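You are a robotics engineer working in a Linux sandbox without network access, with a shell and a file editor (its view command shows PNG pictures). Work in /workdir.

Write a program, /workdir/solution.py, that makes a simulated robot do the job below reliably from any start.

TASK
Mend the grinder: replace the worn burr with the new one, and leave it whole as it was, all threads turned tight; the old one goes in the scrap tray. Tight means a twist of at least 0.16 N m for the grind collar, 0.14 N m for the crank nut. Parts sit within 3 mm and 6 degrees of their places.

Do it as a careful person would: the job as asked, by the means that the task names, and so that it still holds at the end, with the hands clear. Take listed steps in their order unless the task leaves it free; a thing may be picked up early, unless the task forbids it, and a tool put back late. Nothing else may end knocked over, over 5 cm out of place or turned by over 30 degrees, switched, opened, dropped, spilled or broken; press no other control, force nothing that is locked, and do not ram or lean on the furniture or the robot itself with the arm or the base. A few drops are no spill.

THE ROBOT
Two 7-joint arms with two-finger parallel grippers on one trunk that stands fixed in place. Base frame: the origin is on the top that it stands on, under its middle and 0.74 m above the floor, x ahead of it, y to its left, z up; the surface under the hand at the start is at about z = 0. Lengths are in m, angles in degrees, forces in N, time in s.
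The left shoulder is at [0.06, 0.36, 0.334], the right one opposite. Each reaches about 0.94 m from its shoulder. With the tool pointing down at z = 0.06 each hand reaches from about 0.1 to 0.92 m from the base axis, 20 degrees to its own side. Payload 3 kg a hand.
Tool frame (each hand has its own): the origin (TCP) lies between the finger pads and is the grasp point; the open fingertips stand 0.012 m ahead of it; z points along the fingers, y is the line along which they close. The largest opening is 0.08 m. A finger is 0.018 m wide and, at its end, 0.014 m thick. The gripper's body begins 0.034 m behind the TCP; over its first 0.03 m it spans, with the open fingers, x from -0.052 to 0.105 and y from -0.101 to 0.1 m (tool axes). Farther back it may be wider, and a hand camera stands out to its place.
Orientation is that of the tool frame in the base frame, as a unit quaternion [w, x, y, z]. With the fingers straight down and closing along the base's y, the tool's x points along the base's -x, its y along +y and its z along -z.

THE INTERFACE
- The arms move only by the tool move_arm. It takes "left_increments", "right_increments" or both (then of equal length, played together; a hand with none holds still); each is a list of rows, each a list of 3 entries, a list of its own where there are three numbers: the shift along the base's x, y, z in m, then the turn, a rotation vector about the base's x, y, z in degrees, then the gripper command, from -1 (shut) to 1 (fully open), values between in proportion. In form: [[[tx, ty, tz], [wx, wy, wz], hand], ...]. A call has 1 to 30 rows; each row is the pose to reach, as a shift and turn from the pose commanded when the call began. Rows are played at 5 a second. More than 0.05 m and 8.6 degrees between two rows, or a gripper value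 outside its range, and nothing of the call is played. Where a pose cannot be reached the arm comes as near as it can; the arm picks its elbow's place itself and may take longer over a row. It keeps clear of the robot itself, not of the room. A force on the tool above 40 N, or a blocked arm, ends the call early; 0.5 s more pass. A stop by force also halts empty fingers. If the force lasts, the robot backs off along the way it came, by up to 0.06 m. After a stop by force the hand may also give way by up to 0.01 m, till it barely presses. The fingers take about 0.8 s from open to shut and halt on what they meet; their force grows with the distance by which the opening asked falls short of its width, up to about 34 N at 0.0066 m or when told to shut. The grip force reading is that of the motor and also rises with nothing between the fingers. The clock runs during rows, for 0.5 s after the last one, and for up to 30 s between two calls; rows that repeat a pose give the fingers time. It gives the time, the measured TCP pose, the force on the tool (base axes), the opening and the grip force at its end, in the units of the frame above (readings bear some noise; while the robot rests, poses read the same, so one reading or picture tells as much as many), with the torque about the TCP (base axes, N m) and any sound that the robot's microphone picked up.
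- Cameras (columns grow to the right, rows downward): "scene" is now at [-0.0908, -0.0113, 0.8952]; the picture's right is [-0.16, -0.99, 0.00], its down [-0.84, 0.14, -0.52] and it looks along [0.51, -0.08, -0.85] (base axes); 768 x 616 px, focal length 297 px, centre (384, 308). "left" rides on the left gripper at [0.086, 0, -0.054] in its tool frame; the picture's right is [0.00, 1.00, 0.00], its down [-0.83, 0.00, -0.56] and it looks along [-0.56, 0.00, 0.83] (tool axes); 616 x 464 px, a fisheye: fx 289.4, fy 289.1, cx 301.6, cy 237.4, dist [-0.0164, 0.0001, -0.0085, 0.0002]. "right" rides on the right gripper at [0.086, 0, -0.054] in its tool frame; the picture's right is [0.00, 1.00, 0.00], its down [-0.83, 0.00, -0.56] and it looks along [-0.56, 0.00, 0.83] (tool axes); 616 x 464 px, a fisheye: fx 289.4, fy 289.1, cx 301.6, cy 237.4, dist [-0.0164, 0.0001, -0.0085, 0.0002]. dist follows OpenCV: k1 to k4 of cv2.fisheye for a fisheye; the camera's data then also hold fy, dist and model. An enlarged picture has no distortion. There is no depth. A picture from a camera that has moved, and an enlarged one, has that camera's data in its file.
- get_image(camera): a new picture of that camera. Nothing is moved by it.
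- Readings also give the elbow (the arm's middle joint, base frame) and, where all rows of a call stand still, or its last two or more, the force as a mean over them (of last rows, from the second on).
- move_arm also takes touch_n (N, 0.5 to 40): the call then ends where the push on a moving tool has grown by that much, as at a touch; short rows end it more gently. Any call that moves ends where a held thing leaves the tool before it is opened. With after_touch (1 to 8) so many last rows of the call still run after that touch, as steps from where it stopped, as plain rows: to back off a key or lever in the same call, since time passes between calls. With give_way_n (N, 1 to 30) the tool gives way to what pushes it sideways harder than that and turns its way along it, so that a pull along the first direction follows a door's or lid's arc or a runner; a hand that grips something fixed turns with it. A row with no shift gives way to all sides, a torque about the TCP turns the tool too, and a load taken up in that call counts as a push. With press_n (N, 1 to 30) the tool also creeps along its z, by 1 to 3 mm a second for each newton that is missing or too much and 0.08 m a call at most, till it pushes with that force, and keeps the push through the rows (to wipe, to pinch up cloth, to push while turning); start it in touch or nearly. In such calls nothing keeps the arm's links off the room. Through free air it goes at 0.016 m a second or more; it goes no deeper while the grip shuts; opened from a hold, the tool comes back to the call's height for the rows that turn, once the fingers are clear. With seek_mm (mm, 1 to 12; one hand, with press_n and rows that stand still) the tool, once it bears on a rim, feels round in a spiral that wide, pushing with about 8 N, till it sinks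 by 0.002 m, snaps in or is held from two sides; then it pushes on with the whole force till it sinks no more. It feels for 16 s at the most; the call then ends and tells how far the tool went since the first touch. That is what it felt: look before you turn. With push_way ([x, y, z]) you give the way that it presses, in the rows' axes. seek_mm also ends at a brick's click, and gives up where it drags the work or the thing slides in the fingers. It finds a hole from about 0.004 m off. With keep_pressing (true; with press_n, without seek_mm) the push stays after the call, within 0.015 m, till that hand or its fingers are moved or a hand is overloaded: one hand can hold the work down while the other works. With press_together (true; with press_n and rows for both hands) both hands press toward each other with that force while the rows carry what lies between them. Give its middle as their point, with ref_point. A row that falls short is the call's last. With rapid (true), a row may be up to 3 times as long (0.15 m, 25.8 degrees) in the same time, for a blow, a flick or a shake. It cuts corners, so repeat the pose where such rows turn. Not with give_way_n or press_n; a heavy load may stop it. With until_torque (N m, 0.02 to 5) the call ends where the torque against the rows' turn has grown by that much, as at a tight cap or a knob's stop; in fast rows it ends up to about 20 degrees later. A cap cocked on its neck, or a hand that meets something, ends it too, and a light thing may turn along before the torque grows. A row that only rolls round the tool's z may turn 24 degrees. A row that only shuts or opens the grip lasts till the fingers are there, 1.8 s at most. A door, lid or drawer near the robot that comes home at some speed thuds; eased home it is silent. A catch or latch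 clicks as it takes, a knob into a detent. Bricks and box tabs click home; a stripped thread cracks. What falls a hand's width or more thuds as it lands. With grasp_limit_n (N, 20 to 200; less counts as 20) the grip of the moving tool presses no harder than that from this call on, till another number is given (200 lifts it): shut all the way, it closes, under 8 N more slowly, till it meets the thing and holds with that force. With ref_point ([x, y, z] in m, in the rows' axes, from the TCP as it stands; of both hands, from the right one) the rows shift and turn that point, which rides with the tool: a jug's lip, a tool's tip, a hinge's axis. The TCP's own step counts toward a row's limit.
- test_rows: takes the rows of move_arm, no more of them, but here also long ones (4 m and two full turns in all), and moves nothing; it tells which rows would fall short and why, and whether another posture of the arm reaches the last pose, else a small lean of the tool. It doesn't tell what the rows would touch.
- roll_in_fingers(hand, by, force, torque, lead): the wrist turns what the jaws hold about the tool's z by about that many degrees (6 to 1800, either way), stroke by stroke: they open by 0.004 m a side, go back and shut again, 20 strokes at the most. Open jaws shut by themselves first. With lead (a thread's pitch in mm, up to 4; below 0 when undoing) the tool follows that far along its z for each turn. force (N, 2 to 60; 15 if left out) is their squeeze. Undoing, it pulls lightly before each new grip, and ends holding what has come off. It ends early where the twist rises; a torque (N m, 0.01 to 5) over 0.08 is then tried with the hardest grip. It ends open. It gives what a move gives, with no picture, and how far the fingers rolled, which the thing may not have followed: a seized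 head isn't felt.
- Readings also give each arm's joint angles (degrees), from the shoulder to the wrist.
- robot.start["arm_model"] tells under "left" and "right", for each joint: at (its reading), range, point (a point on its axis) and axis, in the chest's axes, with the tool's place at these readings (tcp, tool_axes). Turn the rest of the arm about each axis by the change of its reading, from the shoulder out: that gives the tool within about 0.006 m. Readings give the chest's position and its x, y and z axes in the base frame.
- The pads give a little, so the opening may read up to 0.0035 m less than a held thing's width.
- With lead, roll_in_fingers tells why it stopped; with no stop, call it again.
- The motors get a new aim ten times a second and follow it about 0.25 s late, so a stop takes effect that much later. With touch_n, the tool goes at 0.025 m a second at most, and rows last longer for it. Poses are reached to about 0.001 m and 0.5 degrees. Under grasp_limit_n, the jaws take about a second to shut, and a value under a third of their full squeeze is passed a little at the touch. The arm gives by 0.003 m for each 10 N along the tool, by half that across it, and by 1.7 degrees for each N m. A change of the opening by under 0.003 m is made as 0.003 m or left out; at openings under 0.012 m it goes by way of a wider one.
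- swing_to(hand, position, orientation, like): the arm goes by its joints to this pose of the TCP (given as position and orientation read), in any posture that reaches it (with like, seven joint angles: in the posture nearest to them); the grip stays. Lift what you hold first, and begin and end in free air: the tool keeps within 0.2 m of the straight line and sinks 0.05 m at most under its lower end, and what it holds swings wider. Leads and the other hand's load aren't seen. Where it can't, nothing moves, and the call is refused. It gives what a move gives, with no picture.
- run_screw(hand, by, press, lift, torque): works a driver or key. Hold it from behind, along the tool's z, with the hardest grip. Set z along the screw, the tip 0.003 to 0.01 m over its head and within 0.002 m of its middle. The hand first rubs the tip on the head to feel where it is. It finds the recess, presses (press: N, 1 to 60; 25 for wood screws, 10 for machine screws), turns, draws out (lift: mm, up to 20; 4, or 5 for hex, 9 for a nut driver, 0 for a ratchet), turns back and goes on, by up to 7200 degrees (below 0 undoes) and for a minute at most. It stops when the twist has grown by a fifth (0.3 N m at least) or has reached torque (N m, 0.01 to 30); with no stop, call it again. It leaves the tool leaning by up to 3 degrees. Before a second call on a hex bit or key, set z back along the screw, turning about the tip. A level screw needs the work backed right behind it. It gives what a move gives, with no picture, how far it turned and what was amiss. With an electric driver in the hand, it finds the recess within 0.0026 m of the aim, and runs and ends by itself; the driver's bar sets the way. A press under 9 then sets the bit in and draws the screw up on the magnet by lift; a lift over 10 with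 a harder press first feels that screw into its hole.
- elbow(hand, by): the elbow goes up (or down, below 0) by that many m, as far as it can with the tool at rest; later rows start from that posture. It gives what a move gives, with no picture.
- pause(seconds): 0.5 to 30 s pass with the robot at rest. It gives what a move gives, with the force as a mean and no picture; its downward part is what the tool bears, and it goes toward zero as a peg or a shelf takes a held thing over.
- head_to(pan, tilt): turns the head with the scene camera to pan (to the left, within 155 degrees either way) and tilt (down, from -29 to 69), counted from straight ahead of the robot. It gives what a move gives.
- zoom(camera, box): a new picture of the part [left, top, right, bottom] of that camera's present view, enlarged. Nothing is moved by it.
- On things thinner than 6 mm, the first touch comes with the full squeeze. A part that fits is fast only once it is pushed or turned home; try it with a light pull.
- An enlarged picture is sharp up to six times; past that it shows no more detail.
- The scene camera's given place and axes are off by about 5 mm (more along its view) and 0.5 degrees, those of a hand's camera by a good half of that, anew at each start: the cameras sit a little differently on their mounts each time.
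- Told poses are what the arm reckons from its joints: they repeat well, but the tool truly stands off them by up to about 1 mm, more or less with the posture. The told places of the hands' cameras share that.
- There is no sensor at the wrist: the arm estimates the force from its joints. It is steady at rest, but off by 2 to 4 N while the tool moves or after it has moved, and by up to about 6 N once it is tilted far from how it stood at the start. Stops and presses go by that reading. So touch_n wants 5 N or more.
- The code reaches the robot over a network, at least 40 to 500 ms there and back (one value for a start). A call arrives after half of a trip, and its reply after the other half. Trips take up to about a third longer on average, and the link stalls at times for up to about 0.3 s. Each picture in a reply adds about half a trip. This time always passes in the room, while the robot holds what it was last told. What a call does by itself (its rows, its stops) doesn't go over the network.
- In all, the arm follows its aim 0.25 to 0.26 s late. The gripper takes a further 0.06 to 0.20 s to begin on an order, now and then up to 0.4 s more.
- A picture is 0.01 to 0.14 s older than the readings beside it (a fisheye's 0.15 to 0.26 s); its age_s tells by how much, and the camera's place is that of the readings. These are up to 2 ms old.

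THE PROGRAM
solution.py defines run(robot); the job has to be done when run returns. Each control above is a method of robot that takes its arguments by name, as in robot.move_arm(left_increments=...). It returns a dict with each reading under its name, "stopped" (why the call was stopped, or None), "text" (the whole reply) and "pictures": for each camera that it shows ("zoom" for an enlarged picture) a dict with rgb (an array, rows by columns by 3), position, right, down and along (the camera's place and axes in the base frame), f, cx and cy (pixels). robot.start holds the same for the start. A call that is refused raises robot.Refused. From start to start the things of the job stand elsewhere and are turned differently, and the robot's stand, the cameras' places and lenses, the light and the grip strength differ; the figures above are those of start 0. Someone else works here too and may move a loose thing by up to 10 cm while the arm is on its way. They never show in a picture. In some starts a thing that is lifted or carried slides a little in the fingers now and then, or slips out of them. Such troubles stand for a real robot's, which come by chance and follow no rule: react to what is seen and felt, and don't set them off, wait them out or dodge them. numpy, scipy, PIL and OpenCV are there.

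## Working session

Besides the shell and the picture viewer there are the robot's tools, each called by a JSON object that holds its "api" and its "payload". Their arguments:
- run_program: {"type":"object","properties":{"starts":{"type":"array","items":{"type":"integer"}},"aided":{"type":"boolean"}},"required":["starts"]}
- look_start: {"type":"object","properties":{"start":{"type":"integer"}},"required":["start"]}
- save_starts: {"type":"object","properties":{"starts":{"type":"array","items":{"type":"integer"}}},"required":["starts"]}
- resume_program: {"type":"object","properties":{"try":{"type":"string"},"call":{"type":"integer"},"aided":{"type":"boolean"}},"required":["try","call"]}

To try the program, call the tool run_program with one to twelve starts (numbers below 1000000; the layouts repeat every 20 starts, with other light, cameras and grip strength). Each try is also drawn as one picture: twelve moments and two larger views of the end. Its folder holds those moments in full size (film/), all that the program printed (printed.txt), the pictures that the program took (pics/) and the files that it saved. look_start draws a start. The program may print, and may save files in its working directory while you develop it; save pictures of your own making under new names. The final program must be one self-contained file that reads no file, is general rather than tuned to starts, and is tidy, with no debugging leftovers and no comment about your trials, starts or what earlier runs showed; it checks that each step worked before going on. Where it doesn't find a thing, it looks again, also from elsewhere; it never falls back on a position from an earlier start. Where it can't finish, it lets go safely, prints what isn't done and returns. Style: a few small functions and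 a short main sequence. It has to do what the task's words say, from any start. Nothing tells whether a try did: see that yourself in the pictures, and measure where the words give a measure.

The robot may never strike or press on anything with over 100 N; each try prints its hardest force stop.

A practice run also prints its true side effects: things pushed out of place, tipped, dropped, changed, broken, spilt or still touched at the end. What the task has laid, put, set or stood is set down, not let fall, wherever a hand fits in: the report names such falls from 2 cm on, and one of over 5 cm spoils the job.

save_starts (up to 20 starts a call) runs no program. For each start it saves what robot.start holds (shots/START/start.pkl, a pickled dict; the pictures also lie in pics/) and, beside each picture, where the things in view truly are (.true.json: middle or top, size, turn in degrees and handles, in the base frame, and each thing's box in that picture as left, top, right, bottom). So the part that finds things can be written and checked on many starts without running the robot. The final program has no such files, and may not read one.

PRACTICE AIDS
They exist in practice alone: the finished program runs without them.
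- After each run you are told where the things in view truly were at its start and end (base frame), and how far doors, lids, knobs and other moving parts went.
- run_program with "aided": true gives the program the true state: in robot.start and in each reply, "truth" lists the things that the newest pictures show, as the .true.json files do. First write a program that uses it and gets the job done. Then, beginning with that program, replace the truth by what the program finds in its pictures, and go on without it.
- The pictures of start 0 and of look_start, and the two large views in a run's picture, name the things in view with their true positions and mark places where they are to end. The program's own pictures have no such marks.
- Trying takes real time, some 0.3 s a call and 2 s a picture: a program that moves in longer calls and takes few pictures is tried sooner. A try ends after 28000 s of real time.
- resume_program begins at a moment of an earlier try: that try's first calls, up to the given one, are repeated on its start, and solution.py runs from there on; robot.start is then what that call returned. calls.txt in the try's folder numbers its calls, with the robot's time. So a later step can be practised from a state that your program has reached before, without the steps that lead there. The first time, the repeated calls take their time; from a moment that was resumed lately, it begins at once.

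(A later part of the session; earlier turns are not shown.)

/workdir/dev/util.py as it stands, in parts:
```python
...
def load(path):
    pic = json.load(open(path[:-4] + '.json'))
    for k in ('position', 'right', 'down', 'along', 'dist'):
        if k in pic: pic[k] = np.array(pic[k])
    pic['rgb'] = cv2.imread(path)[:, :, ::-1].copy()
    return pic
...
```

View /workdir/pics/m1.png

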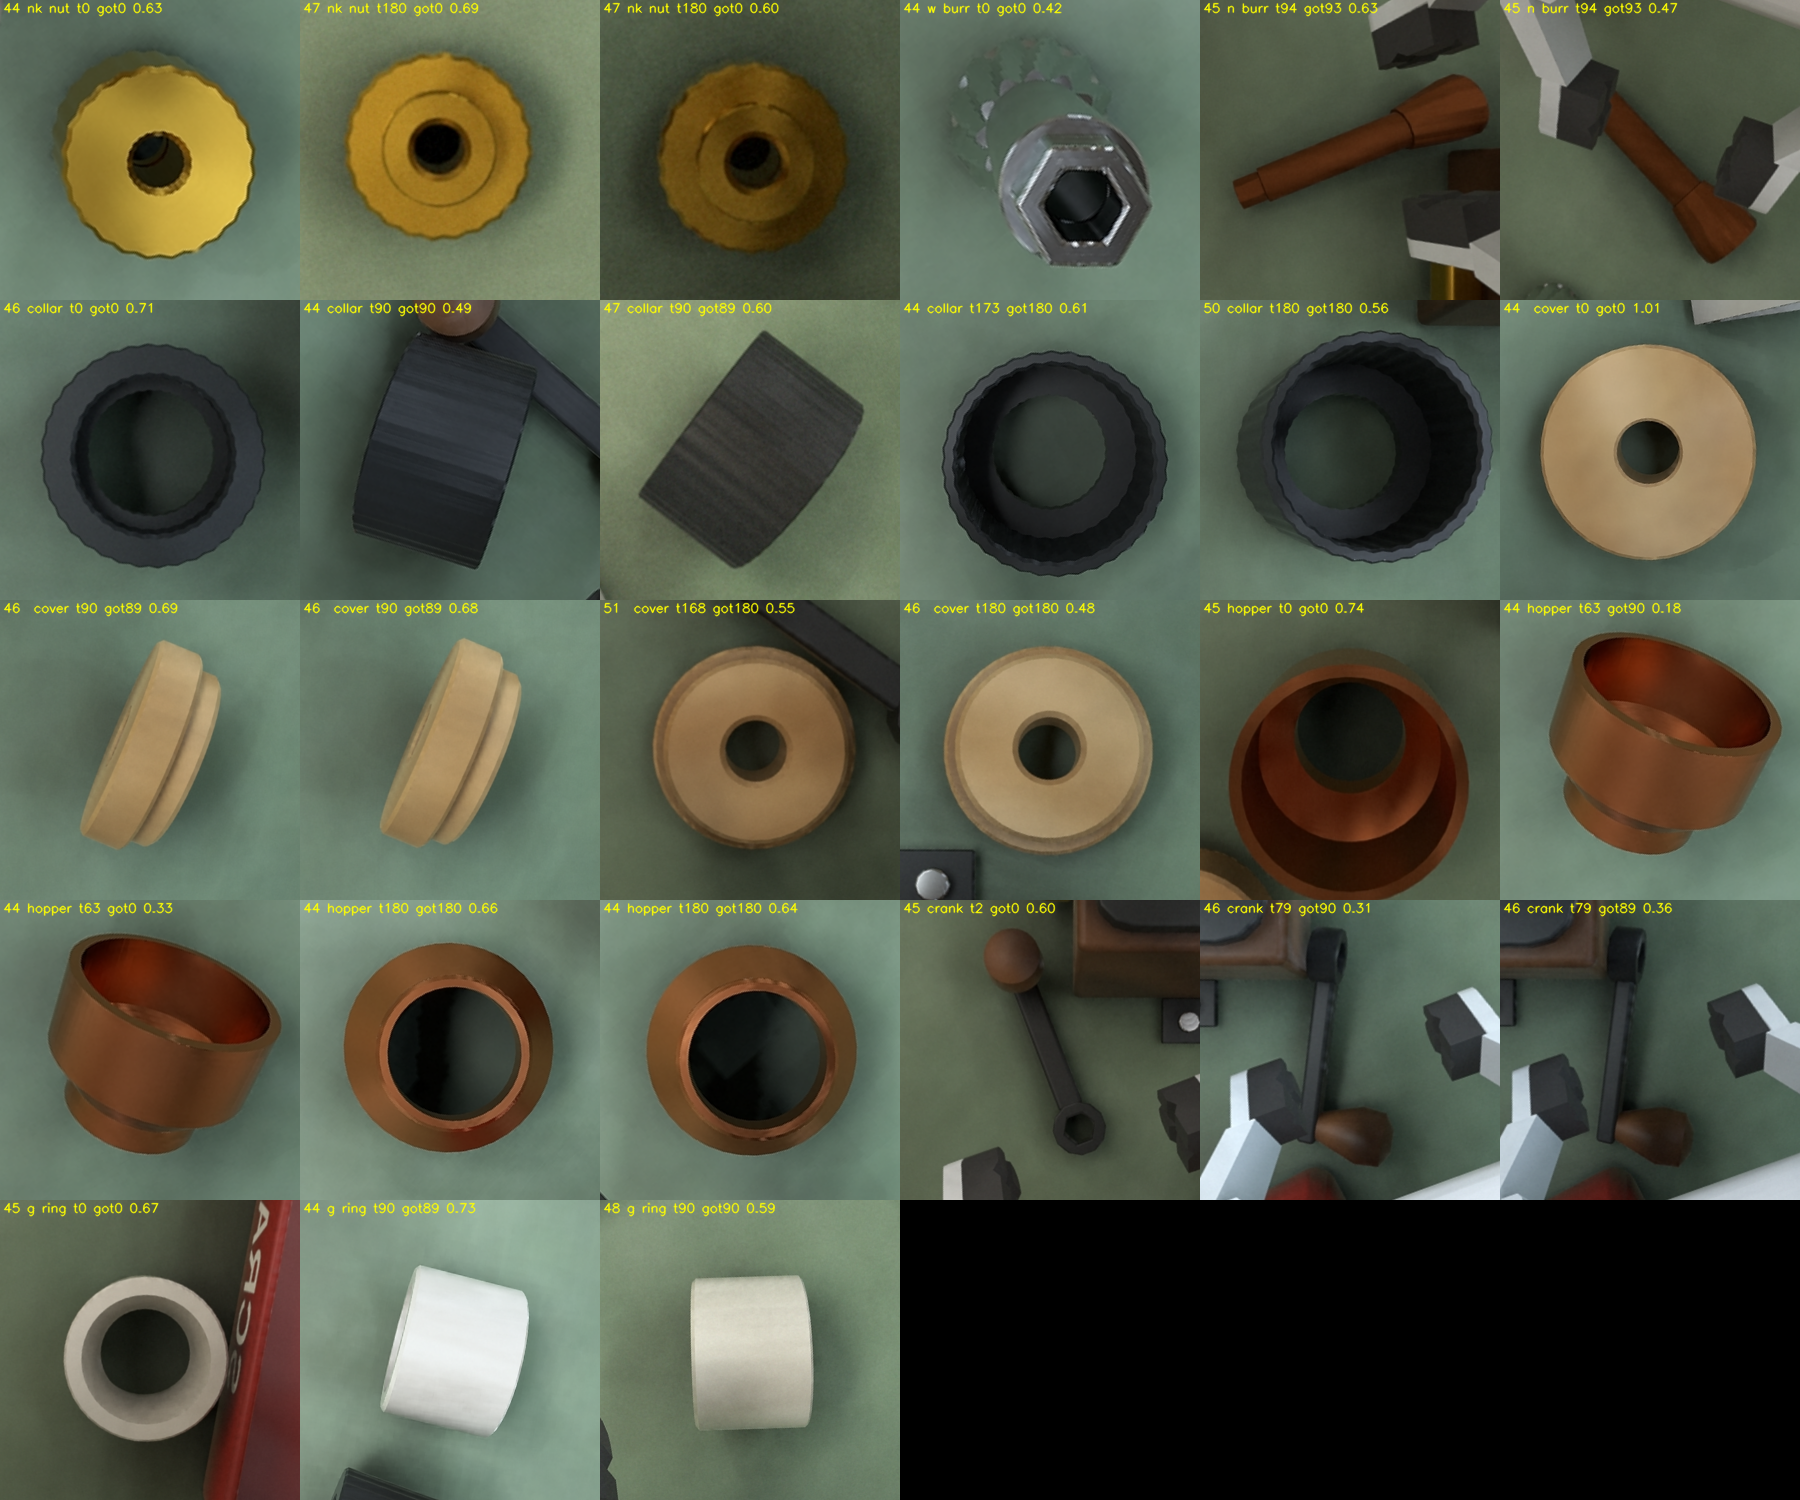

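```bash
cd /workdir; f() { awk "/FUMBLE $2/{p=1} p{print} /RESULT/{if(p) exit}" runs/023_start$1/log.txt | grep -v -E " pic |strays|recognise" | cut -c8-215 | sed 's/Spot(\[[^)]*) 0.02/ /' | uniq -f2 -c | cut -c5- | head -$3; echo; }; f 46 "new burr" 16; f 47 "worn burr" 14;  f 47 crank\ \\\\[ 14; f 48 "grinding ring" 14; f 51 "worn burr" 12
```

```text
  1 c652 FUMBLE new burr [ 0.3166 -0.0784  0.2975]
  1 c652 SETBACK fumbled
  1 c652 >> free_hand 
  1 c655 >> remove new burr
  1 c655 >> locate new burr
  1 c656    choose 0.08 -> [0.2952, -0.0998, 0.37, 70.0, 20.0] [0.0s] 
  1 c669    choose 0.036 -> [0.3034, -0.2662, 0.0721, 50.0, 45.0] [0.0s] 
  1 c674    find new burr   30 -> Spot([ 350.4 -251.3   13.6] ypr[  25.    93.5 -155. ] 0.29) [0.4s] TRUE [[0.303, -0.272, 0.01], -78.0, 94, [-0.01, 
  1 c675      test right hand would fall short: row 2, 3 (row 2: joint 4 at its end (1 is at the shoulder); short by 0.005 m and 7.0 degrees; another
  1 c676      test right hand would fall short: row 2, 3 (row 2: joint 4 at its end (1 is at the shoulder); short by 0.008 m and 11.0 degrees; anothe
  1 c677      test right hand would fall short: row 2, 3 (row 2: joint 4 at its end (1 is at the shoulder); short by 0.01 m and 17.0 degrees; another
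  1 c678      test right hand would fall short: row 2, 3, 4 (row 2: joint 4 at its end (1 is at the shoulder); short by 0.013 m and 20.0 degrees; no 
  1 c679      test right hand would fall short: row 3, 4, 5 (row 3: the arm would meet the robot's body; short by 0.0 m and 72.0 degrees; another pos
  1 c680      test right hand would fall short: row 3, 4, 5 (row 3: the arm would meet the robot's body; short by 0.0 m and 75.0 degrees; another pos
  1 c681      test right hand would fall short: row 3, 4, 5 (row 3: the arm would meet the robot's body; short by 0.0 m and 79.0 degrees; another pos
  2 c682      test right hand would fall short: row 3, 4, 5 (row 3: the arm would meet the robot's body; short by 0.0 m and 82.0 degrees; another pos

  1 c587 FUMBLE worn burr [ 0.2077 -0.1533  0.223 ]
  1 c587 SETBACK fumbled
  1 c587 >> free_hand 
  1 c590 >> scrap worn burr
  1 c590 >> locate worn burr
  1 c591    choose 0.08 -> [0.2291, -0.1319, 0.37, 70.0, 20.0] [0.0s] 
  1 c608    choose 0.036 -> [0.2095, -0.3333, 0.0721, 40.0, 45.0] [0.0s] 
  1 c613    find worn burr   30 -> Spot([ 209.9 -280.3   13.6] ypr[ 88.   93.5 -92. ] 0.51) [0.3s] TRUE [[0.209, -0.333, 0.01], 1.0, 94, [-0.012, 0.032]
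  1 c613 !! choose 0.036 the hand cannot get there [ 0.2091 -0.333   0.0716] [40. 45.]
  1 c613 !! scrap worn burr the hand cannot get there [ 0.2091 -0.333   0.0716] [40. 45.]
  1 c613 SETBACK the hand cannot get there
  1 c613 >> free_hand 
  1 c615 >> scrap worn burr
  1 c615 >> locate worn burr


  1 c449 FUMBLE grinding ring [0.3126 0.0463 0.1809]
  1 c449 SETBACK fumbled
  1 c449 >> free_hand 
  1 c452 >> remove grinding ring
  1 c452 >> locate grinding ring
  1 c453    choose 0.08 -> [0.334, 0.0249, 0.37, 70.0, 20.0] [0.0s] 
  1 c464    choose 0.062 -> [0.3029, 0.0798, 0.087, 70.0, 45.0] [0.0s] 
  1 c470    find grinding ring   15 -> Spot([287.3  80.8  21. ] ypr[-1.2 90.  -2. ] 0.59) [0.6s] TRUE [[0.303, 0.08, 0.021], -92.0, 90, [-0.004, 0.046]]
  1 c470 !! choose 0.062 the hand cannot get there [0.3027 0.0802 0.0876] [70. 45.]
  1 c470 !! remove grinding ring the hand cannot get there [0.3027 0.0802 0.0876] [70. 45.]
  1 c470 SETBACK the hand cannot get there
  1 c470 >> free_hand 
  1 c472 >> remove grinding ring
  1 c472 >> locate grinding ring

  1 c842 FUMBLE worn burr [ 0.2645 -0.1708  0.2935]
  1 c842 SETBACK fumbled
  1 c842 >> free_hand 
  1 c845 >> scrap worn burr
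  1 c845 >> locate worn burr
  1 c846    choose 0.08 -> [0.2859, -0.1494, 0.37, 70.0, 20.0] [0.0s] 
  1 c863    choose 0.036 -> [0.1972, -0.158, 0.0721, 20.0, 25.0] [0.0s] 
  1 c869    find worn burr   30 -> Spot([ 247.2 -156.5   13.6] ypr[ -3.5  93.5 176.5] 0.71) [0.4s] TRUE [[0.196, -0.153, 0.01], 75.0, 94, [-0.01, 0.031]
  1 c870      test right hand would fall short: row 2, 3 (row 2: joint 4 at its end (1 is at the shoulder); short by 0.021 m and 38.0 degrees; anothe
  1 c871      test right hand would fall short: row 2, 3 (row 2: joint 4 at its end (1 is at the shoulder); short by 0.02 m and 33.0 degrees; another
  1 c872      test right hand would fall short: row 2, 3 (row 2: joint 4 at its end (1 is at the shoulder); short by 0.019 m and 30.0 degrees; anothe
  1 c873      test right hand would fall short: row 2, 3 (row 2: joint 4 at its end (1 is at the shoulder); short by 0.017 m and 21.0 degrees; anothe
awk: cmd. line:1: /FUMBLE crank \\[/{p=1} p{print} /RESULT/{if(p) exit}
awk: cmd. line:1:  ^ unterminated regexp
```

```bash
cd /workdir; for s in 44 45 46 48 49; do echo == $s; grep -v -E " pic |strays|recognise|test |choose|landing" runs/023_start$s/log.txt | grep -B3 -E "move.*left the tool" | cut -c1-220 | sed 's/(right hand): the held thing left the tool; the commanded/LEFT/; s/Spot(\[[^)]*) 0.02/ /' ; done
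```

```text
== 44
 207.5 c144    find crank nut   15 -> Spot([236.1 -68.1   0. ] ypr[ 19.   0. -54.] 0.59) [0.1s] TRUE [[0.236, -0.068, 0.008], -86.0, 0, [0.0, 0.016]]
 207.5 c145 >> close_on crank nut [0.2361, -0.0681, 0.0155, 80.0, 0.0]
 214.8 c150      move {'touch_n': 10}  [] [ 0.2364 -0.0684  0.015 ] [ 3.2 -1.   0.4] Tz 0.09 gap 0.0443
 217.4 c152      move {} stopped in row 2 LEFT  [] [ 0.2364 -0.0692  0.0657] [ 0.6 -0.4  0.3] Tz -0.02 gap 0.0
 217.4 c152 !! remove crank nut stopped in row 2 LEFT pose is now the measured one [ 0.2364 -0.0692  0.0657] [79.7726 -0.1615]
== 45
 336.8 c272 >> close_on hopper cover [0.2337, -0.0293, 0.0235, 90.0, 45.0]
 343.4 c277      move {'touch_n': 10}  [] [ 0.234  -0.0299  0.0242] [ 2.  -0.3  3.3] Tz -0.16 gap 0.077
 345.7 c279 >> park 
 347.6 c281      move {} stopped in row 4 LEFT  [] [0.2231 0.0138 0.0739] [ 1.8 -2.   2.5] Tz -0.35 gap 0.0082
 347.6 c281 !! park  stopped in row 4 LEFT pose is now the measured one [0.2231 0.0138 0.0739] [66.9138 44.8757]
 347.6 c281 !! remove hopper cover stopped in row 4 LEFT pose is now the measured one [0.2231 0.0138 0.0739] [66.9138 44.8757]
--
 460.5 c391    find hopper   15 -> Spot([523.1 -30.6   0. ] ypr[-34.6   0.  -62.3] 0.70) [0.1s] TRUE [[0.524, -0.031, 0.021], -135.0, 0, [0.0, 0.042]]
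 460.5 c392 >> close_on hopper [0.5231, -0.0306, 0.031, 60.0, 10.0]
 467.8 c397      move {'touch_n': 10}  [] [ 0.5229 -0.0299  0.031 ] [0.8 0.2 3. ] Tz 0.1 gap 0.078
 471.0 c399      move {} stopped in row 2 LEFT  [] [ 0.5223 -0.0308  0.0802] [ 1.7 -0.1  2.1] Tz 0.0 gap 0.0475
 471.0 c399 !! remove hopper stopped in row 2 LEFT pose is now the measured one [ 0.5223 -0.0308  0.0802] [60.1333  9.8226]
--
1006.0 c829    find worn burr   30 -> Spot([ 484.5 -241.8   13.6] ypr[  48.5   93.5 -131.5] 0.47) [0.5s] TRUE [[0.45, -0.282, 0.01], 140.0, 94, [-0.012, 0.03
1006.0 c830 >> close_on worn burr [0.4283, -0.3054, 0.0155, 48.5, -10.0]
1017.6 c837      move {'touch_n': 10}  [] [ 0.429  -0.3059  0.0158] [-1.2 -0.7  1.7] Tz 0.13 gap 0.0355
1020.0 c839      move {} stopped in row 2 LEFT  [] [ 0.4288 -0.3057  0.0661] [ 1.1 -1.1  1.6] Tz 0.01 gap 0.0
--
1420.4 c1257    find new burr   30 -> Spot([ 479.9 -216.1   13.6] ypr[  52.    93.5 -128. ] 0.66) [0.5s] TRUE [[0.337, -0.318, 0.01], 161.0, 94, [-0.01, 0.03
1420.4 c1258 >> close_on new burr [0.4276, -0.2829, 0.0155, 52.0, -10.0]
1428.4 c1263      move {'touch_n': 10}  [] [ 0.4279 -0.2828  0.0152] [1.2 1.7 2.9] Tz 0.13 gap 0.0355
1431.3 c1265      move {} stopped in row 2 LEFT  [] [ 0.4276 -0.283   0.0652] [-1.3 -0.7  0.8] Tz -0.01 gap 0.0
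1431.3 c1265 !! remove new burr stopped in row 2 LEFT pose is now the measured one [ 0.4276 -0.283   0.0652] [ 51.5294 -10.1624]
== 46
  67.9 c67 >> close_on crank nut [0.3201, -0.0503, 0.1965, 90.0, 0.0]
  77.0 c72      move {'touch_n': 10}  [] [ 0.3201 -0.0496  0.1965] [1.1 0.5 1. ] Tz -0.01 gap 0.0436
  78.5 c73 >> unscrew crank nut
 157.6 c96      move {} stopped in row 1 LEFT  [] [ 0.3199 -0.0503  0.2166] [ 0.8  0.6 -0.4] Tz 0.04 gap 0.0
--
 724.4 c565 RESULT grinding ring True ([0.368, -0.284, 0.015], 0)
 724.4 c565 >> close_on worn burr [0.3201, -0.0503, 0.164, 90.0, 45.0]
 734.6 c570      move {'touch_n': 10}  [] [ 0.3195 -0.0496  0.163 ] [1.8 1.1 0.2] Tz -0.22 gap 0.0361
 738.6 c573      move {} stopped in row 4 LEFT  [] [ 0.3198 -0.0492  0.2664] [ 1.6  1.1 -0.5] Tz -0.25 gap 0.0
== 48
 716.1 c480 RESULT grinding ring False ([0.303, 0.08, 0.021], 90)
 716.1 c480 >> close_on worn burr [0.4202, -0.0999, 0.164, 90.0, 45.0]
 727.0 c485      move {'touch_n': 10}  [] [ 0.4196 -0.0994  0.1641] [-0.9  0.6 -2.7] Tz 0.01 gap 0.0363
 731.3 c488      move {} stopped in row 4 LEFT  [] [ 0.4197 -0.1002  0.2539] [-1.4  0.1 -2.9] Tz -0.03 gap 0.0
== 49
 827.7 c666 >> close_on new burr [0.1583, -0.1502, 0.088, 50.0, 45.0]
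 833.9 c670      move {'touch_n': 10}  [] [ 0.1585 -0.15    0.0882] [ 0.1 -1.9  1.4] Tz 0.05 gap 0.0361
 836.3 c672 >> park 
 839.1 c675      move {} stopped in row 4 LEFT  ['heard: thud'] [ 0.2489 -0.0496  0.1979] [-0.8 -3.6 -1.1] Tz 0.12 gap 0.0
 839.1 c675 !! park  stopped in row 4 LEFT pose is now the measured one [ 0.2489 -0.0496  0.1979] [60.3442 45.5259]
 839.1 c675 !! remove new burr stopped in row 4 LEFT pose is now the measured one [ 0.2489 -0.0496  0.1979] [60.3442 45.5259]
```

```bash
cd /workdir; awk '/FUMBLE grinding ring/{p=1} p{print}' runs/023_start44/log.txt | grep -v -E " pic |strays|recognise" | cut -c8-200 | sed 's/Spot(\[[^)]*) 0.02/ /' | tail -n +8 | head -22; cat dev/kin.py | head -60; python - <<'E'
import numpy as np,pickle
np.set_printoptions(precision=2,suppress=True,linewidth=200)
e=np.load('/workdir/runs/023_start44/elbow.npy'); print(e[-60::12])
s=pickle.load(open('/workdir/shots/0/start.pkl','rb')); m=s['arm_model']['right']; print(m)
E
```

```text
c728    find grinding ring   15 -> Spot([109.3  81.3  21. ] ypr[ 9.5 90.  14.5] 0.73) [0.6s] TRUE [[0.124, 0.085, 0.021], 104.0, 90, [-0.00
c729    choose 0.062 -> [0.1325, 0.0873, 0.021, 14.5, 50.0] [0.0s] 
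c729 >> close_on grinding ring [0.1325, 0.0873, 0.021, 14.5, 50.0]
c734      move {'touch_n': 10}  [] [0.1326 0.087  0.0215] [1.7 1.7 1.2] Tz 0.05 gap 0.0617
c736 >> park 
c736    landing  -> (0.02436 -39) [0.0s] 
c737    choose 0.062 -> [0.1193, 0.1444, 0.0244, 163.2999, -39.0] [0.5s] 
c743      move {'touch_n': 6} stopped in row 13 (right hand): the force on the tool changed by as much as [] [0.1194 0.1444 0.0239] [2.4 1.1 1.4] Tz 0.19 gap 0.0415
c745 >> locate grinding ring
c746      test right hand would fall short: row 2, 3, 4 (row 2: joint 3, 7 at its end (1 is at the shoulder); short by 0.001 m and 109.0 degrees;
c747    choose 0.062 -> [0.1197, 0.1443, 0.0757, -10.0, 45.0] [0.0s] 
c753 !! locate grinding ring the arm fell short [0.1192 0.1444 0.0756] [44.0683 18.8614]
c753 !! remove grinding ring the arm fell short [0.1192 0.1444 0.0756] [44.0683 18.8614]
c753 SETBACK the arm fell short
c753 >> free_hand 
c755 !! free_hand  the arm fell short [0.119  0.1442 0.1763] [44.0157 18.6969]
c755 SETBACK the arm fell short
c756 RESULT grinding ring False ([0.118, 0.145, 0.015], 0)
c756 >> close_on worn burr [0.3701, 0.0498, 0.164, 90.0, 45.0]
c757 !! close_on worn burr [0.3701, 0.0498, 0.164, 90.0, 45.0] the arm fell short [0.1191 0.1443 0.1761] [44.0683 18.8614]
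c757 SETBACK the arm fell short
c757 >> free_hand 
import numpy as np, pickle
from scipy.spatial.transform import Rotation as Rot
from scipy.optimize import least_squares
S = pickle.load(open('/workdir/shots/1/start.pkl', 'rb'))
CH = np.array(S['chest position'])
def down(yaw=0.0, pitch=0.0):
    return Rot.from_euler('z', yaw, degrees=True) * Rot.from_euler('y', 180 + pitch, degrees=True)
def rod(a, t):
    K = np.array([[0,-a[2],a[1]],[a[2],0,-a[0]],[-a[1],a[0],0]])
    return np.eye(3) + np.sin(t)*K + (1-np.cos(t))*K@K
def fk(side, q):
    m = S['arm_model'][side]
    R = np.eye(3); t = np.zeros(3); pts = []; axs = []
    for i in range(7):
        a = np.array(m['axis'][i]); a = a/np.linalg.norm(a); p = np.array(m['point'][i])
        pts.append(R@p + t + CH); axs.append(R@a)
        Ri = rod(a, np.radians(q[i] - m['at'][i]))
        t = R@(p - Ri@p) + t; R = R@Ri
    return R@np.array(m['tcp']) + t + CH, R@np.array(m['tool_axes']).T, np.array(pts), np.array(axs)
def ik(side, p, Rg, q0, center=0.3, it=150):
    rng = np.array(S['arm_model'][side]['range']); mid = rng.mean(1); half = (rng[:,1]-rng[:,0])/2
    q = np.array(q0, float); Rg = Rg.as_matrix()
    for k in range(it):
        t, R, pts, axs = fk(side, q)
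        e = np.r_[p - t, Rot.from_matrix(Rg@R.T).as_rotvec()*0.3]
        J = np.vstack([np.cross(axs, t - pts).T, axs.T*0.3])
        Ji = J.T@np.linalg.inv(J@J.T + 1e-4*np.eye(6))
        u = (q - mid)/half
        dq = Ji@e + (np.eye(7) - Ji@J)@(-center*u**5 - 0.02*np.radians(q)*np.array([0,0,1,0,0,0,0]))*(k < it-10)
        dq = np.clip(dq, -0.2, 0.2)
        q = np.clip(q + np.degrees(dq), rng[:,0], rng[:,1])
    return q, np.linalg.norm(e), np.min(np.minimum(q - rng[:,0], rng[:,1] - q)), pts
if __name__ == '__main__':
    np.set_printoptions(precision=2, suppress=True, linewidth=200)
    for c in ([0.27,0.05],[0.42,-0.1],[0.27,-0.1]):
      for side, yaws in (('left', range(-90, -300, -30)), ('right', range(60, 290, 30))):
        q = S['arm_model'][side]['at']
        q,_,_,_ = ik(side, np.array(c+[0.2]), down(yaws[0], 0), q)
        for y in yaws:
            q, e, mg, pts = ik(side, np.array(c+[0.106]), down(y, 45), q)
            print(c, side, y, q.round(0), 'err %.3f margin %.0f' % (e, mg), 'elbow', pts[3], 'wrist', pts[5])
[[   0.04   -0.1     0.53  -74.8   -41.9   142.    110.9    54.6    89.1    13.  ]
 [   0.07   -0.09    0.52  -80.6   -44.6   135.3   102.8     5.     82.    -38.9 ]
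 [   0.12   -0.32    0.65  -57.9     8.5   126.3   121.9    30.9    88.9    52.6 ]
 [   0.03   -0.14    0.57  -67.5   -30.9   140.8   128.7    77.2    60.2  -147.5 ]
 [   0.04   -0.15    0.58  -76.6   -27.6   157.2   122.8    28.5    50.7    15.5 ]]
{'at': [-9.97, -24.23, -1.19, 134.57, -0.53, 69.68, -10.91], 'range': [[-164.0, 164.0], [-99.0, 99.0], [-164.0, 164.0], [6.0, 174.0], [-164.0, 164.0], [-33.0, 179.0], [-209.0, 119.0]], 'point': [[0.06, -0.36, 0.0], [0.06, -0.36, 0.0], [-0.0677, -0.3375, 0.2882], [0.0061, -0.3523, 0.3221], [0.3877, -0.4263, 0.2659], [0.3877, -0.4263, 0.2659], [0.4741, -0.4429, 0.1588]], 'axis': [[0.0, 0.0, 1.0], [0.1732, 0.9849, 0.0], [-0.4041, 0.0711, 0.9119], [0.1918, 0.9814, 0.0085], [0.9208, -0.1769, -0.3477], [0.1886, 0.982, -0.0001], [-0.0004, -0.0001, -1.0]], 'slides': [False, False, False, False, False, False, False], 'tcp': [0.474, -0.443, 0.0588], 'tool_axes': [[-1.0, -0.0006, 0.0004], [-0.0006, 1.0, -0.0001], [-0.0004, -0.0001, -1.0]]}
```

```bash
cd /workdir && cat dev/build.sh && wc -l dev/v2/*.py && ls runs
```

```text
cd /workdir/dev/v2; cat a_shapes.py b_view.py c_arm.py d_job.py "$@" > /workdir/solution.py
  129 dev/v2/a_shapes.py
  107 dev/v2/b_view.py
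  207 dev/v2/c_arm.py
  446 dev/v2/d_job.py
   94 dev/v2/z_dev.py
   38 dev/v2/z_drop.py
 1021 total
002_start1
003_start1
004_start1
005_start1
006_start1
007_start1
008_start1
009_start1
010_start1
011_start1
012_start1
013_start19
014_start1
015_start1
016_start1
017_start1
018_start0
018_start7
019_start10
019_start11
019_start12
019_start13
019_start2
019_start3
019_start4
019_start5
019_start6
019_start7
019_start8
019_start9
020_start14
020_start15
020_start16
020_start17
020_start18
020_start19
020_start22
020_start23
020_start27
020_start29
020_start30
020_start33
022_start40
022_start41
022_start42
022_start43
023_start44
023_start45
023_start46
023_start47
023_start48
023_start49
023_start50
023_start51
```

```bash
cd /workdir && cat dev/v2/a_shapes.py dev/v2/b_view.py
```

```text
"""Replace the grinder's worn burr with the right arm, guided by the head and hand cameras."""
from collections import namedtuple

import cv2
import numpy as np
from scipy.optimize import least_squares
from scipy.spatial import ConvexHull
from scipy.spatial.transform import Rotation


# ---------------------------------------------------------------- shapes
# A shape is a list of convex pieces, each an array of points. Sizes are written in mm and kept in m.

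def disc(radius, z, sides=32, x=0):
    angles = (np.arange(sides) + 0.5) * 2 * np.pi / sides
    corner = radius / np.cos(np.pi / sides)
    return np.c_[x + corner * np.cos(angles), corner * np.sin(angles), np.full(sides, z)] / 1000


def turned(*profile, **kind):
    rings = [disc(radius, z, **kind) for radius, z in profile]
    return [np.vstack(pair) for pair in zip(rings, rings[1:])]


def box(*spans, step=np.inf):
    axes = [np.linspace(a, b, 2 + int((b - a) / step) if b > a else 1) for a, b in spans]
    return np.stack(np.meshgrid(*axes), -1).reshape(-1, 3) / 1000


def face(z, *radii, sides=32):
    return [disc(radius, z + 0.05 * index * np.sign(z - 1), sides) for index, radius in enumerate(radii)]


class Part(namedtuple('Part', 'name seat hold tilt width waist period rests body top under')):
    """seat: height of its foot in the grinder. hold, tilt, width: its usual grip, the TCP that far over its foot.
    waist: where it is held otherwise. period: the turn after which it looks the same (0 if it is round).
    rests: the ways (lean, spin) it can lie on the table. body, top, under: its shape and its two faces."""
    __hash__, __eq__ = object.__hash__, object.__eq__


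ANY_WAY = [(0, 0), (90, 0), (180, 0)]
NUT = Part('crank nut', 0.181, 0.0155, 0, 0.024, (0, 0, 0.015), 0, ANY_WAY,
           turned((12, 0), (12, 15.5)), face(15.5, 12, 3.8), face(0, 12, 3.8))
CRANK = Part('crank', 0.168, 0.0165, 45, 0.0235, (0.077, 0, 0.036), 360, [(0, 0), (90, 90), (90, -90)],
             turned((12, 0), (12, 13), sides=12) + [box((12, 82), (-6, 6), (2, 10))]
             + turned((6, 10), (11, 32), (11, 40), (7, 46), x=77),
             [box((11, 82), (-6, 6), (10, 10)), disc(12, 13, 12), disc(6.8, 13.05, 6), disc(11, 36, x=77)], [])
COVER = Part('hopper cover', 0.145, 0.0235, 45, 0.057, (0, 0, 0.017), 0, ANY_WAY,
             turned((25, 0), (25, 7)) + turned((28.7, 7), (28.7, 18)), face(18, 28.7, 8.7), face(0, 25, 8.7))
HOPPER = Part('hopper', 0.110, 0.031, 45, 0.058, (0, 0, 0.031), 0, ANY_WAY,
              turned((19.5, 0), (19.5, 8), (29, 20), (29, 42)), face(42, 29, 26), face(0, 19.5, 17))
COLLAR = Part('grind collar', 0.084, 0.030, 45, 0.058, (0, 0, 0.028), 0, ANY_WAY,
              turned((28.7, 0), (28.7, 34)), face(34, 28.7, 20.5), face(0, 28.7, 25))
RING = Part('grinding ring', 0.076, 0.035, 45, 0.042, (0, 0, 0.024), 0, ANY_WAY,
            turned((21, 0), (21, 30)), face(30, 21, 16.5), face(0, 21, 15))
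WORN = Part('worn burr', 0.076, 0.088, 45, 0.016, (0, 0, 0.085), 60, [(0, 0), (93.5, 0)],
            turned((13.5, 0), (13, 8), (8, 30), (8, 92)) + turned((6, 92), (6, 104), sides=6),
            [disc(7.9, 92)] + face(104, 6, 3.9, sides=6), [])
NEW = WORN._replace(name='new burr')
STACK = [NUT, CRANK, COVER, HOPPER, COLLAR, RING]
POST_TOP = 0.1905

# The hand works a thread in strokes between the yaws low and high, by so many degrees a row.
Thread = namedtuple('Thread', 'pitch turns low high row torque')
THREADS = {NUT: Thread(0.001, 6, -20, 210, 23, 0.35), COLLAR: Thread(0.002, 3, 25, 140, 8, 0.6)}

# The things that stand round the parts: how each looks from afar, and the room that the hand leaves it.
GRINDER = [box((-55, 55), (-55, 55), (0, 76))] + turned((29, 84), (29, 163))
GRINDER_ROOM = ([box((-57, 57), (-57, 57), (0, 77)), box((-83, 83), (-15, 15), (0, 40)),
                 box((-15, 15), (-83, 83), (0, 40))] + turned((26, 76), (26, 96)) + turned((12, 96), (12, 195)))
TRAY = [box((-75, 75), (-60, 60), (0, 35)), box((-75, 75), (-60, 60), (35, 35))]
TRAY_ROOM = ([box((-80, 80), (-65, 65), (-10, 0))] + [box((x, x + 10), (-65, 65), (0, 37)) for x in (-80, 70)]
             + [box((-80, 80), (y, y + 10), (0, 37)) for y in (-65, 55)])
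LEAFLET = [np.vstack([box((-96, 96), (-210, 210), (0, 0)), box((0, 0), (-210, 210), (265, 265))])]
LEAFLET_ROOM = [np.vstack([box((-108, 108), (-222, 222), (0, 0)), box((-12, 12), (-222, 222), (277, 277))])]
SHOULDER = np.array([0.06, -0.36, 0])
ROBOT_FEET = turned((80, 0), (80, 30)) + [turned((110, 0), (110, 30))[0] + SHOULDER * [1, y, 1] for y in (1, -1)]

Spot = namedtuple('Spot', 'place turn score', defaults=(Rotation.identity(), 0))


def turn_of(yaw, lean=0, spin=0):
    return Rotation.from_euler('ZYZ', [yaw, lean, spin], degrees=True)


def placed(shape, spot):
    return [piece @ spot.turn.as_matrix().T + spot.place for piece in shape]


def heading(angle):
    return np.array([np.cos(np.radians(angle)), np.sin(np.radians(angle)), 0])


def bearing(vector):
    return np.degrees(np.arctan2(vector[1], vector[0]))


def facing(spot):
    return bearing(spot.turn.apply([1, 0, 0]))


def wrap(angle, period=360):
    return (angle + period / 2) % period - period / 2


def apart(a, b):
    return np.linalg.norm(a[:2] - b[:2])


def upright(spot):
    return spot.turn.apply([0, 0, 1])[2] > 0.95


def bounds(shape, spot):
    points = np.vstack(placed(shape, spot))
    return points.min(0), points.max(0)


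def solids(pieces):
    return [(piece.min(0), piece.max(0), ConvexHull(piece).equations) for piece in pieces]


def clearance(points, obstacles, least=0.03):
    """How far the points keep from the obstacles; distances over the given one are not told apart."""
    for low, high, planes in obstacles:
        near = points[((points > low - least) & (points < high + least)).all(1)]
        if len(near):
            least = min(least, (near @ planes[:, :3].T + planes[:, 3]).max(1).min())
    return least


# ---------------------------------------------------------------- seeing

def project(picture, points):
    x, y, z = ((points - picture['position']) @ picture[axis] for axis in ('right', 'down', 'along'))
    scale = 1 / np.maximum(z, 1e-6)
    if picture.get('model') == 'fisheye':
        radius = np.hypot(x, y) + 1e-9
        angle = np.arctan2(radius, z)
        scale = angle * np.polyval(np.r_[picture['dist'][::-1], 1], angle ** 2) / radius
    return np.stack([picture['cx'] + picture['f'] * scale * x,
                     picture['cy'] + picture.get('fy', picture['f']) * scale * y], -1)


def blurred(image, sigma):
    return cv2.GaussianBlur(image.astype(np.float32), (0, 0), sigma)


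def edges(image):
    """Each edge as a thin ridge of height one, its direction coded without regard to which side is brighter."""
    smooth = blurred(image, 1)
    x, y = (np.atleast_3d(cv2.Sobel(smooth, -1, *way)) for way in ((1, 0), (0, 1)))
    xx, yy, xy = (x * x).sum(2), (y * y).sum(2), (x * y).sum(2)
    power = xx + yy
    grain = 1 + 12 * np.median(power[smooth.any(2)]) if image.ndim == 3 else 1
    return np.dstack([xx - yy, 2 * xy]) / (cv2.dilate(power, np.ones((5, 5))) + np.float32(grain))[..., None]


def borders(mask):
    """The border of a region, each piece of it pointing inward."""
    return np.dstack(np.gradient(blurred(mask > 0, 1.5)))


class View:
    """A picture laid onto a level square: columns run along the base's x, rows along its y."""

    def __init__(self, picture, centre, half, step):
        self.eye, self.corner, self.step = picture['position'], centre - [half, half, 0], step
        span = np.arange(0, 2 * half, step)
        self.points = self.corner + np.dstack([*np.meshgrid(span, span), np.zeros((len(span),) * 2)])
        smooth = blurred(picture['rgb'], 0.4 * step * picture['f'] / np.linalg.norm(centre - self.eye))
        self.rgb = cv2.remap(smooth, project(picture, self.points).astype(np.float32), None, cv2.INTER_LINEAR)
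        self.logs = np.log(blurred(self.rgb, 1) + 5)
        self.green = self.logs[..., 1:2] - self.logs[..., ::2]
        self.code, self.field = edges, edges(self.rgb)

    def only(self, mask):
        """Match shapes against this region from now on, not against the picture's edges."""
        self.code, self.field = borders, borders(mask)
        return self

    def table(self):
        """Where the picture has the table's green, judged against its own colour cast."""
        seen = self.green[self.rgb.any(2)]
        usual = np.median(seen[seen.sum(1) >= np.median(seen.sum(1))], 0)
        return (self.green > usual - [0.1, 0.13]).all(2) & self.rgb.any(2)

    def reddest(self):
        red = (self.green[..., 0] < -0.45) & (self.green[..., 1] < 0.25)
        column, row = cv2.minMaxLoc(blurred(red, 0.04 / self.step))[3]
        return self.points[row, column]

    def pixels(self, points):
        rays = points - self.eye
        return (self.eye + rays * (self.corner[2] - self.eye[2]) / rays[:, 2:] - self.corner)[:, :2] / self.step

    def sketch(self, pieces):
        outlines = [self.pixels(p) for p in sorted(pieces, key=lambda p: -np.linalg.norm(p.mean(0) - self.eye))]
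        corner = np.floor(np.vstack(outlines).min(0)) - 5
        size = (np.vstack(outlines).max(0) - corner + 6).astype(int)
        canvas = np.zeros(size[::-1] * 3, np.uint8)
        for index, outline in enumerate(outlines):
            hull = cv2.convexHull(np.int32(16 * (3 * (outline - corner) + 1)))
            cv2.fillConvexPoly(canvas, hull, 80 + index * 67 % 170, shift=4)
        return cv2.resize(canvas, tuple(size), interpolation=cv2.INTER_AREA), corner

    def fit(self, shape, spot, reach):
        """Slide the drawn shape to where the picture bears it out best."""
        pieces = placed(shape, spot)
        canvas, corner = self.sketch(pieces)
        pattern, slack = self.code(canvas), int(reach / self.step) + 1
        size = canvas.shape[1] + 2 * slack, canvas.shape[0] + 2 * slack
        window = cv2.warpAffine(self.field, np.c_[np.eye(2), slack - corner], size)
        scores = cv2.matchTemplate(window, pattern, cv2.TM_CCORR) / (pattern ** 2).sum()
        _, score, _, peak = cv2.minMaxLoc(cv2.resize(scores, None, fx=3, fy=3, interpolation=cv2.INTER_CUBIC))
        nearness = (self.eye[2] - np.vstack(pieces)[:, 2].mean()) / (self.eye[2] - self.corner[2])
        shift = ((np.array(peak) - 1) / 3 - slack) * self.step * nearness
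        return Spot(spot.place + [*shift, 0], spot.turn, score)

    def best(self, shape, spots, reach, turns=(0,)):
        ranked = sorted((self.fit(shape, spot, reach) for spot in spots), key=lambda spot: -spot.score)
        closer = [Spot(spot.place, turn_of(turn) * spot.turn) for spot in ranked[:3] for turn in turns]
        return max((self.fit(shape, spot, reach / 4) for spot in closer), key=lambda spot: spot.score)

    def strays(self, known, wall):
        """Middles of the small things on the table that the known pieces do not account for."""
        hidden = np.uint8(self.points[..., 0] > wall)
        for piece in known:
            cv2.fillConvexPoly(hidden, cv2.convexHull(np.int32(self.pixels(piece))), 1)
        detail = abs(self.logs - blurred(self.logs, 3)).max(2)
        marked = cv2.morphologyEx(np.uint8(~self.table() | (detail > 0.1)), cv2.MORPH_CLOSE, np.ones((5, 5)))
        marked = cv2.morphologyEx(marked & ~cv2.dilate(hidden, np.ones((9, 9))), cv2.MORPH_OPEN, np.ones((4, 4)))
        _, _, sizes, middles = cv2.connectedComponentsWithStats(marked)
        self.marked = marked
        return [self.corner + [*middle * self.step, 0] for size, middle in zip(sizes[1:], middles[1:])
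                if size[2:4].max() * self.step < 0.17]
```

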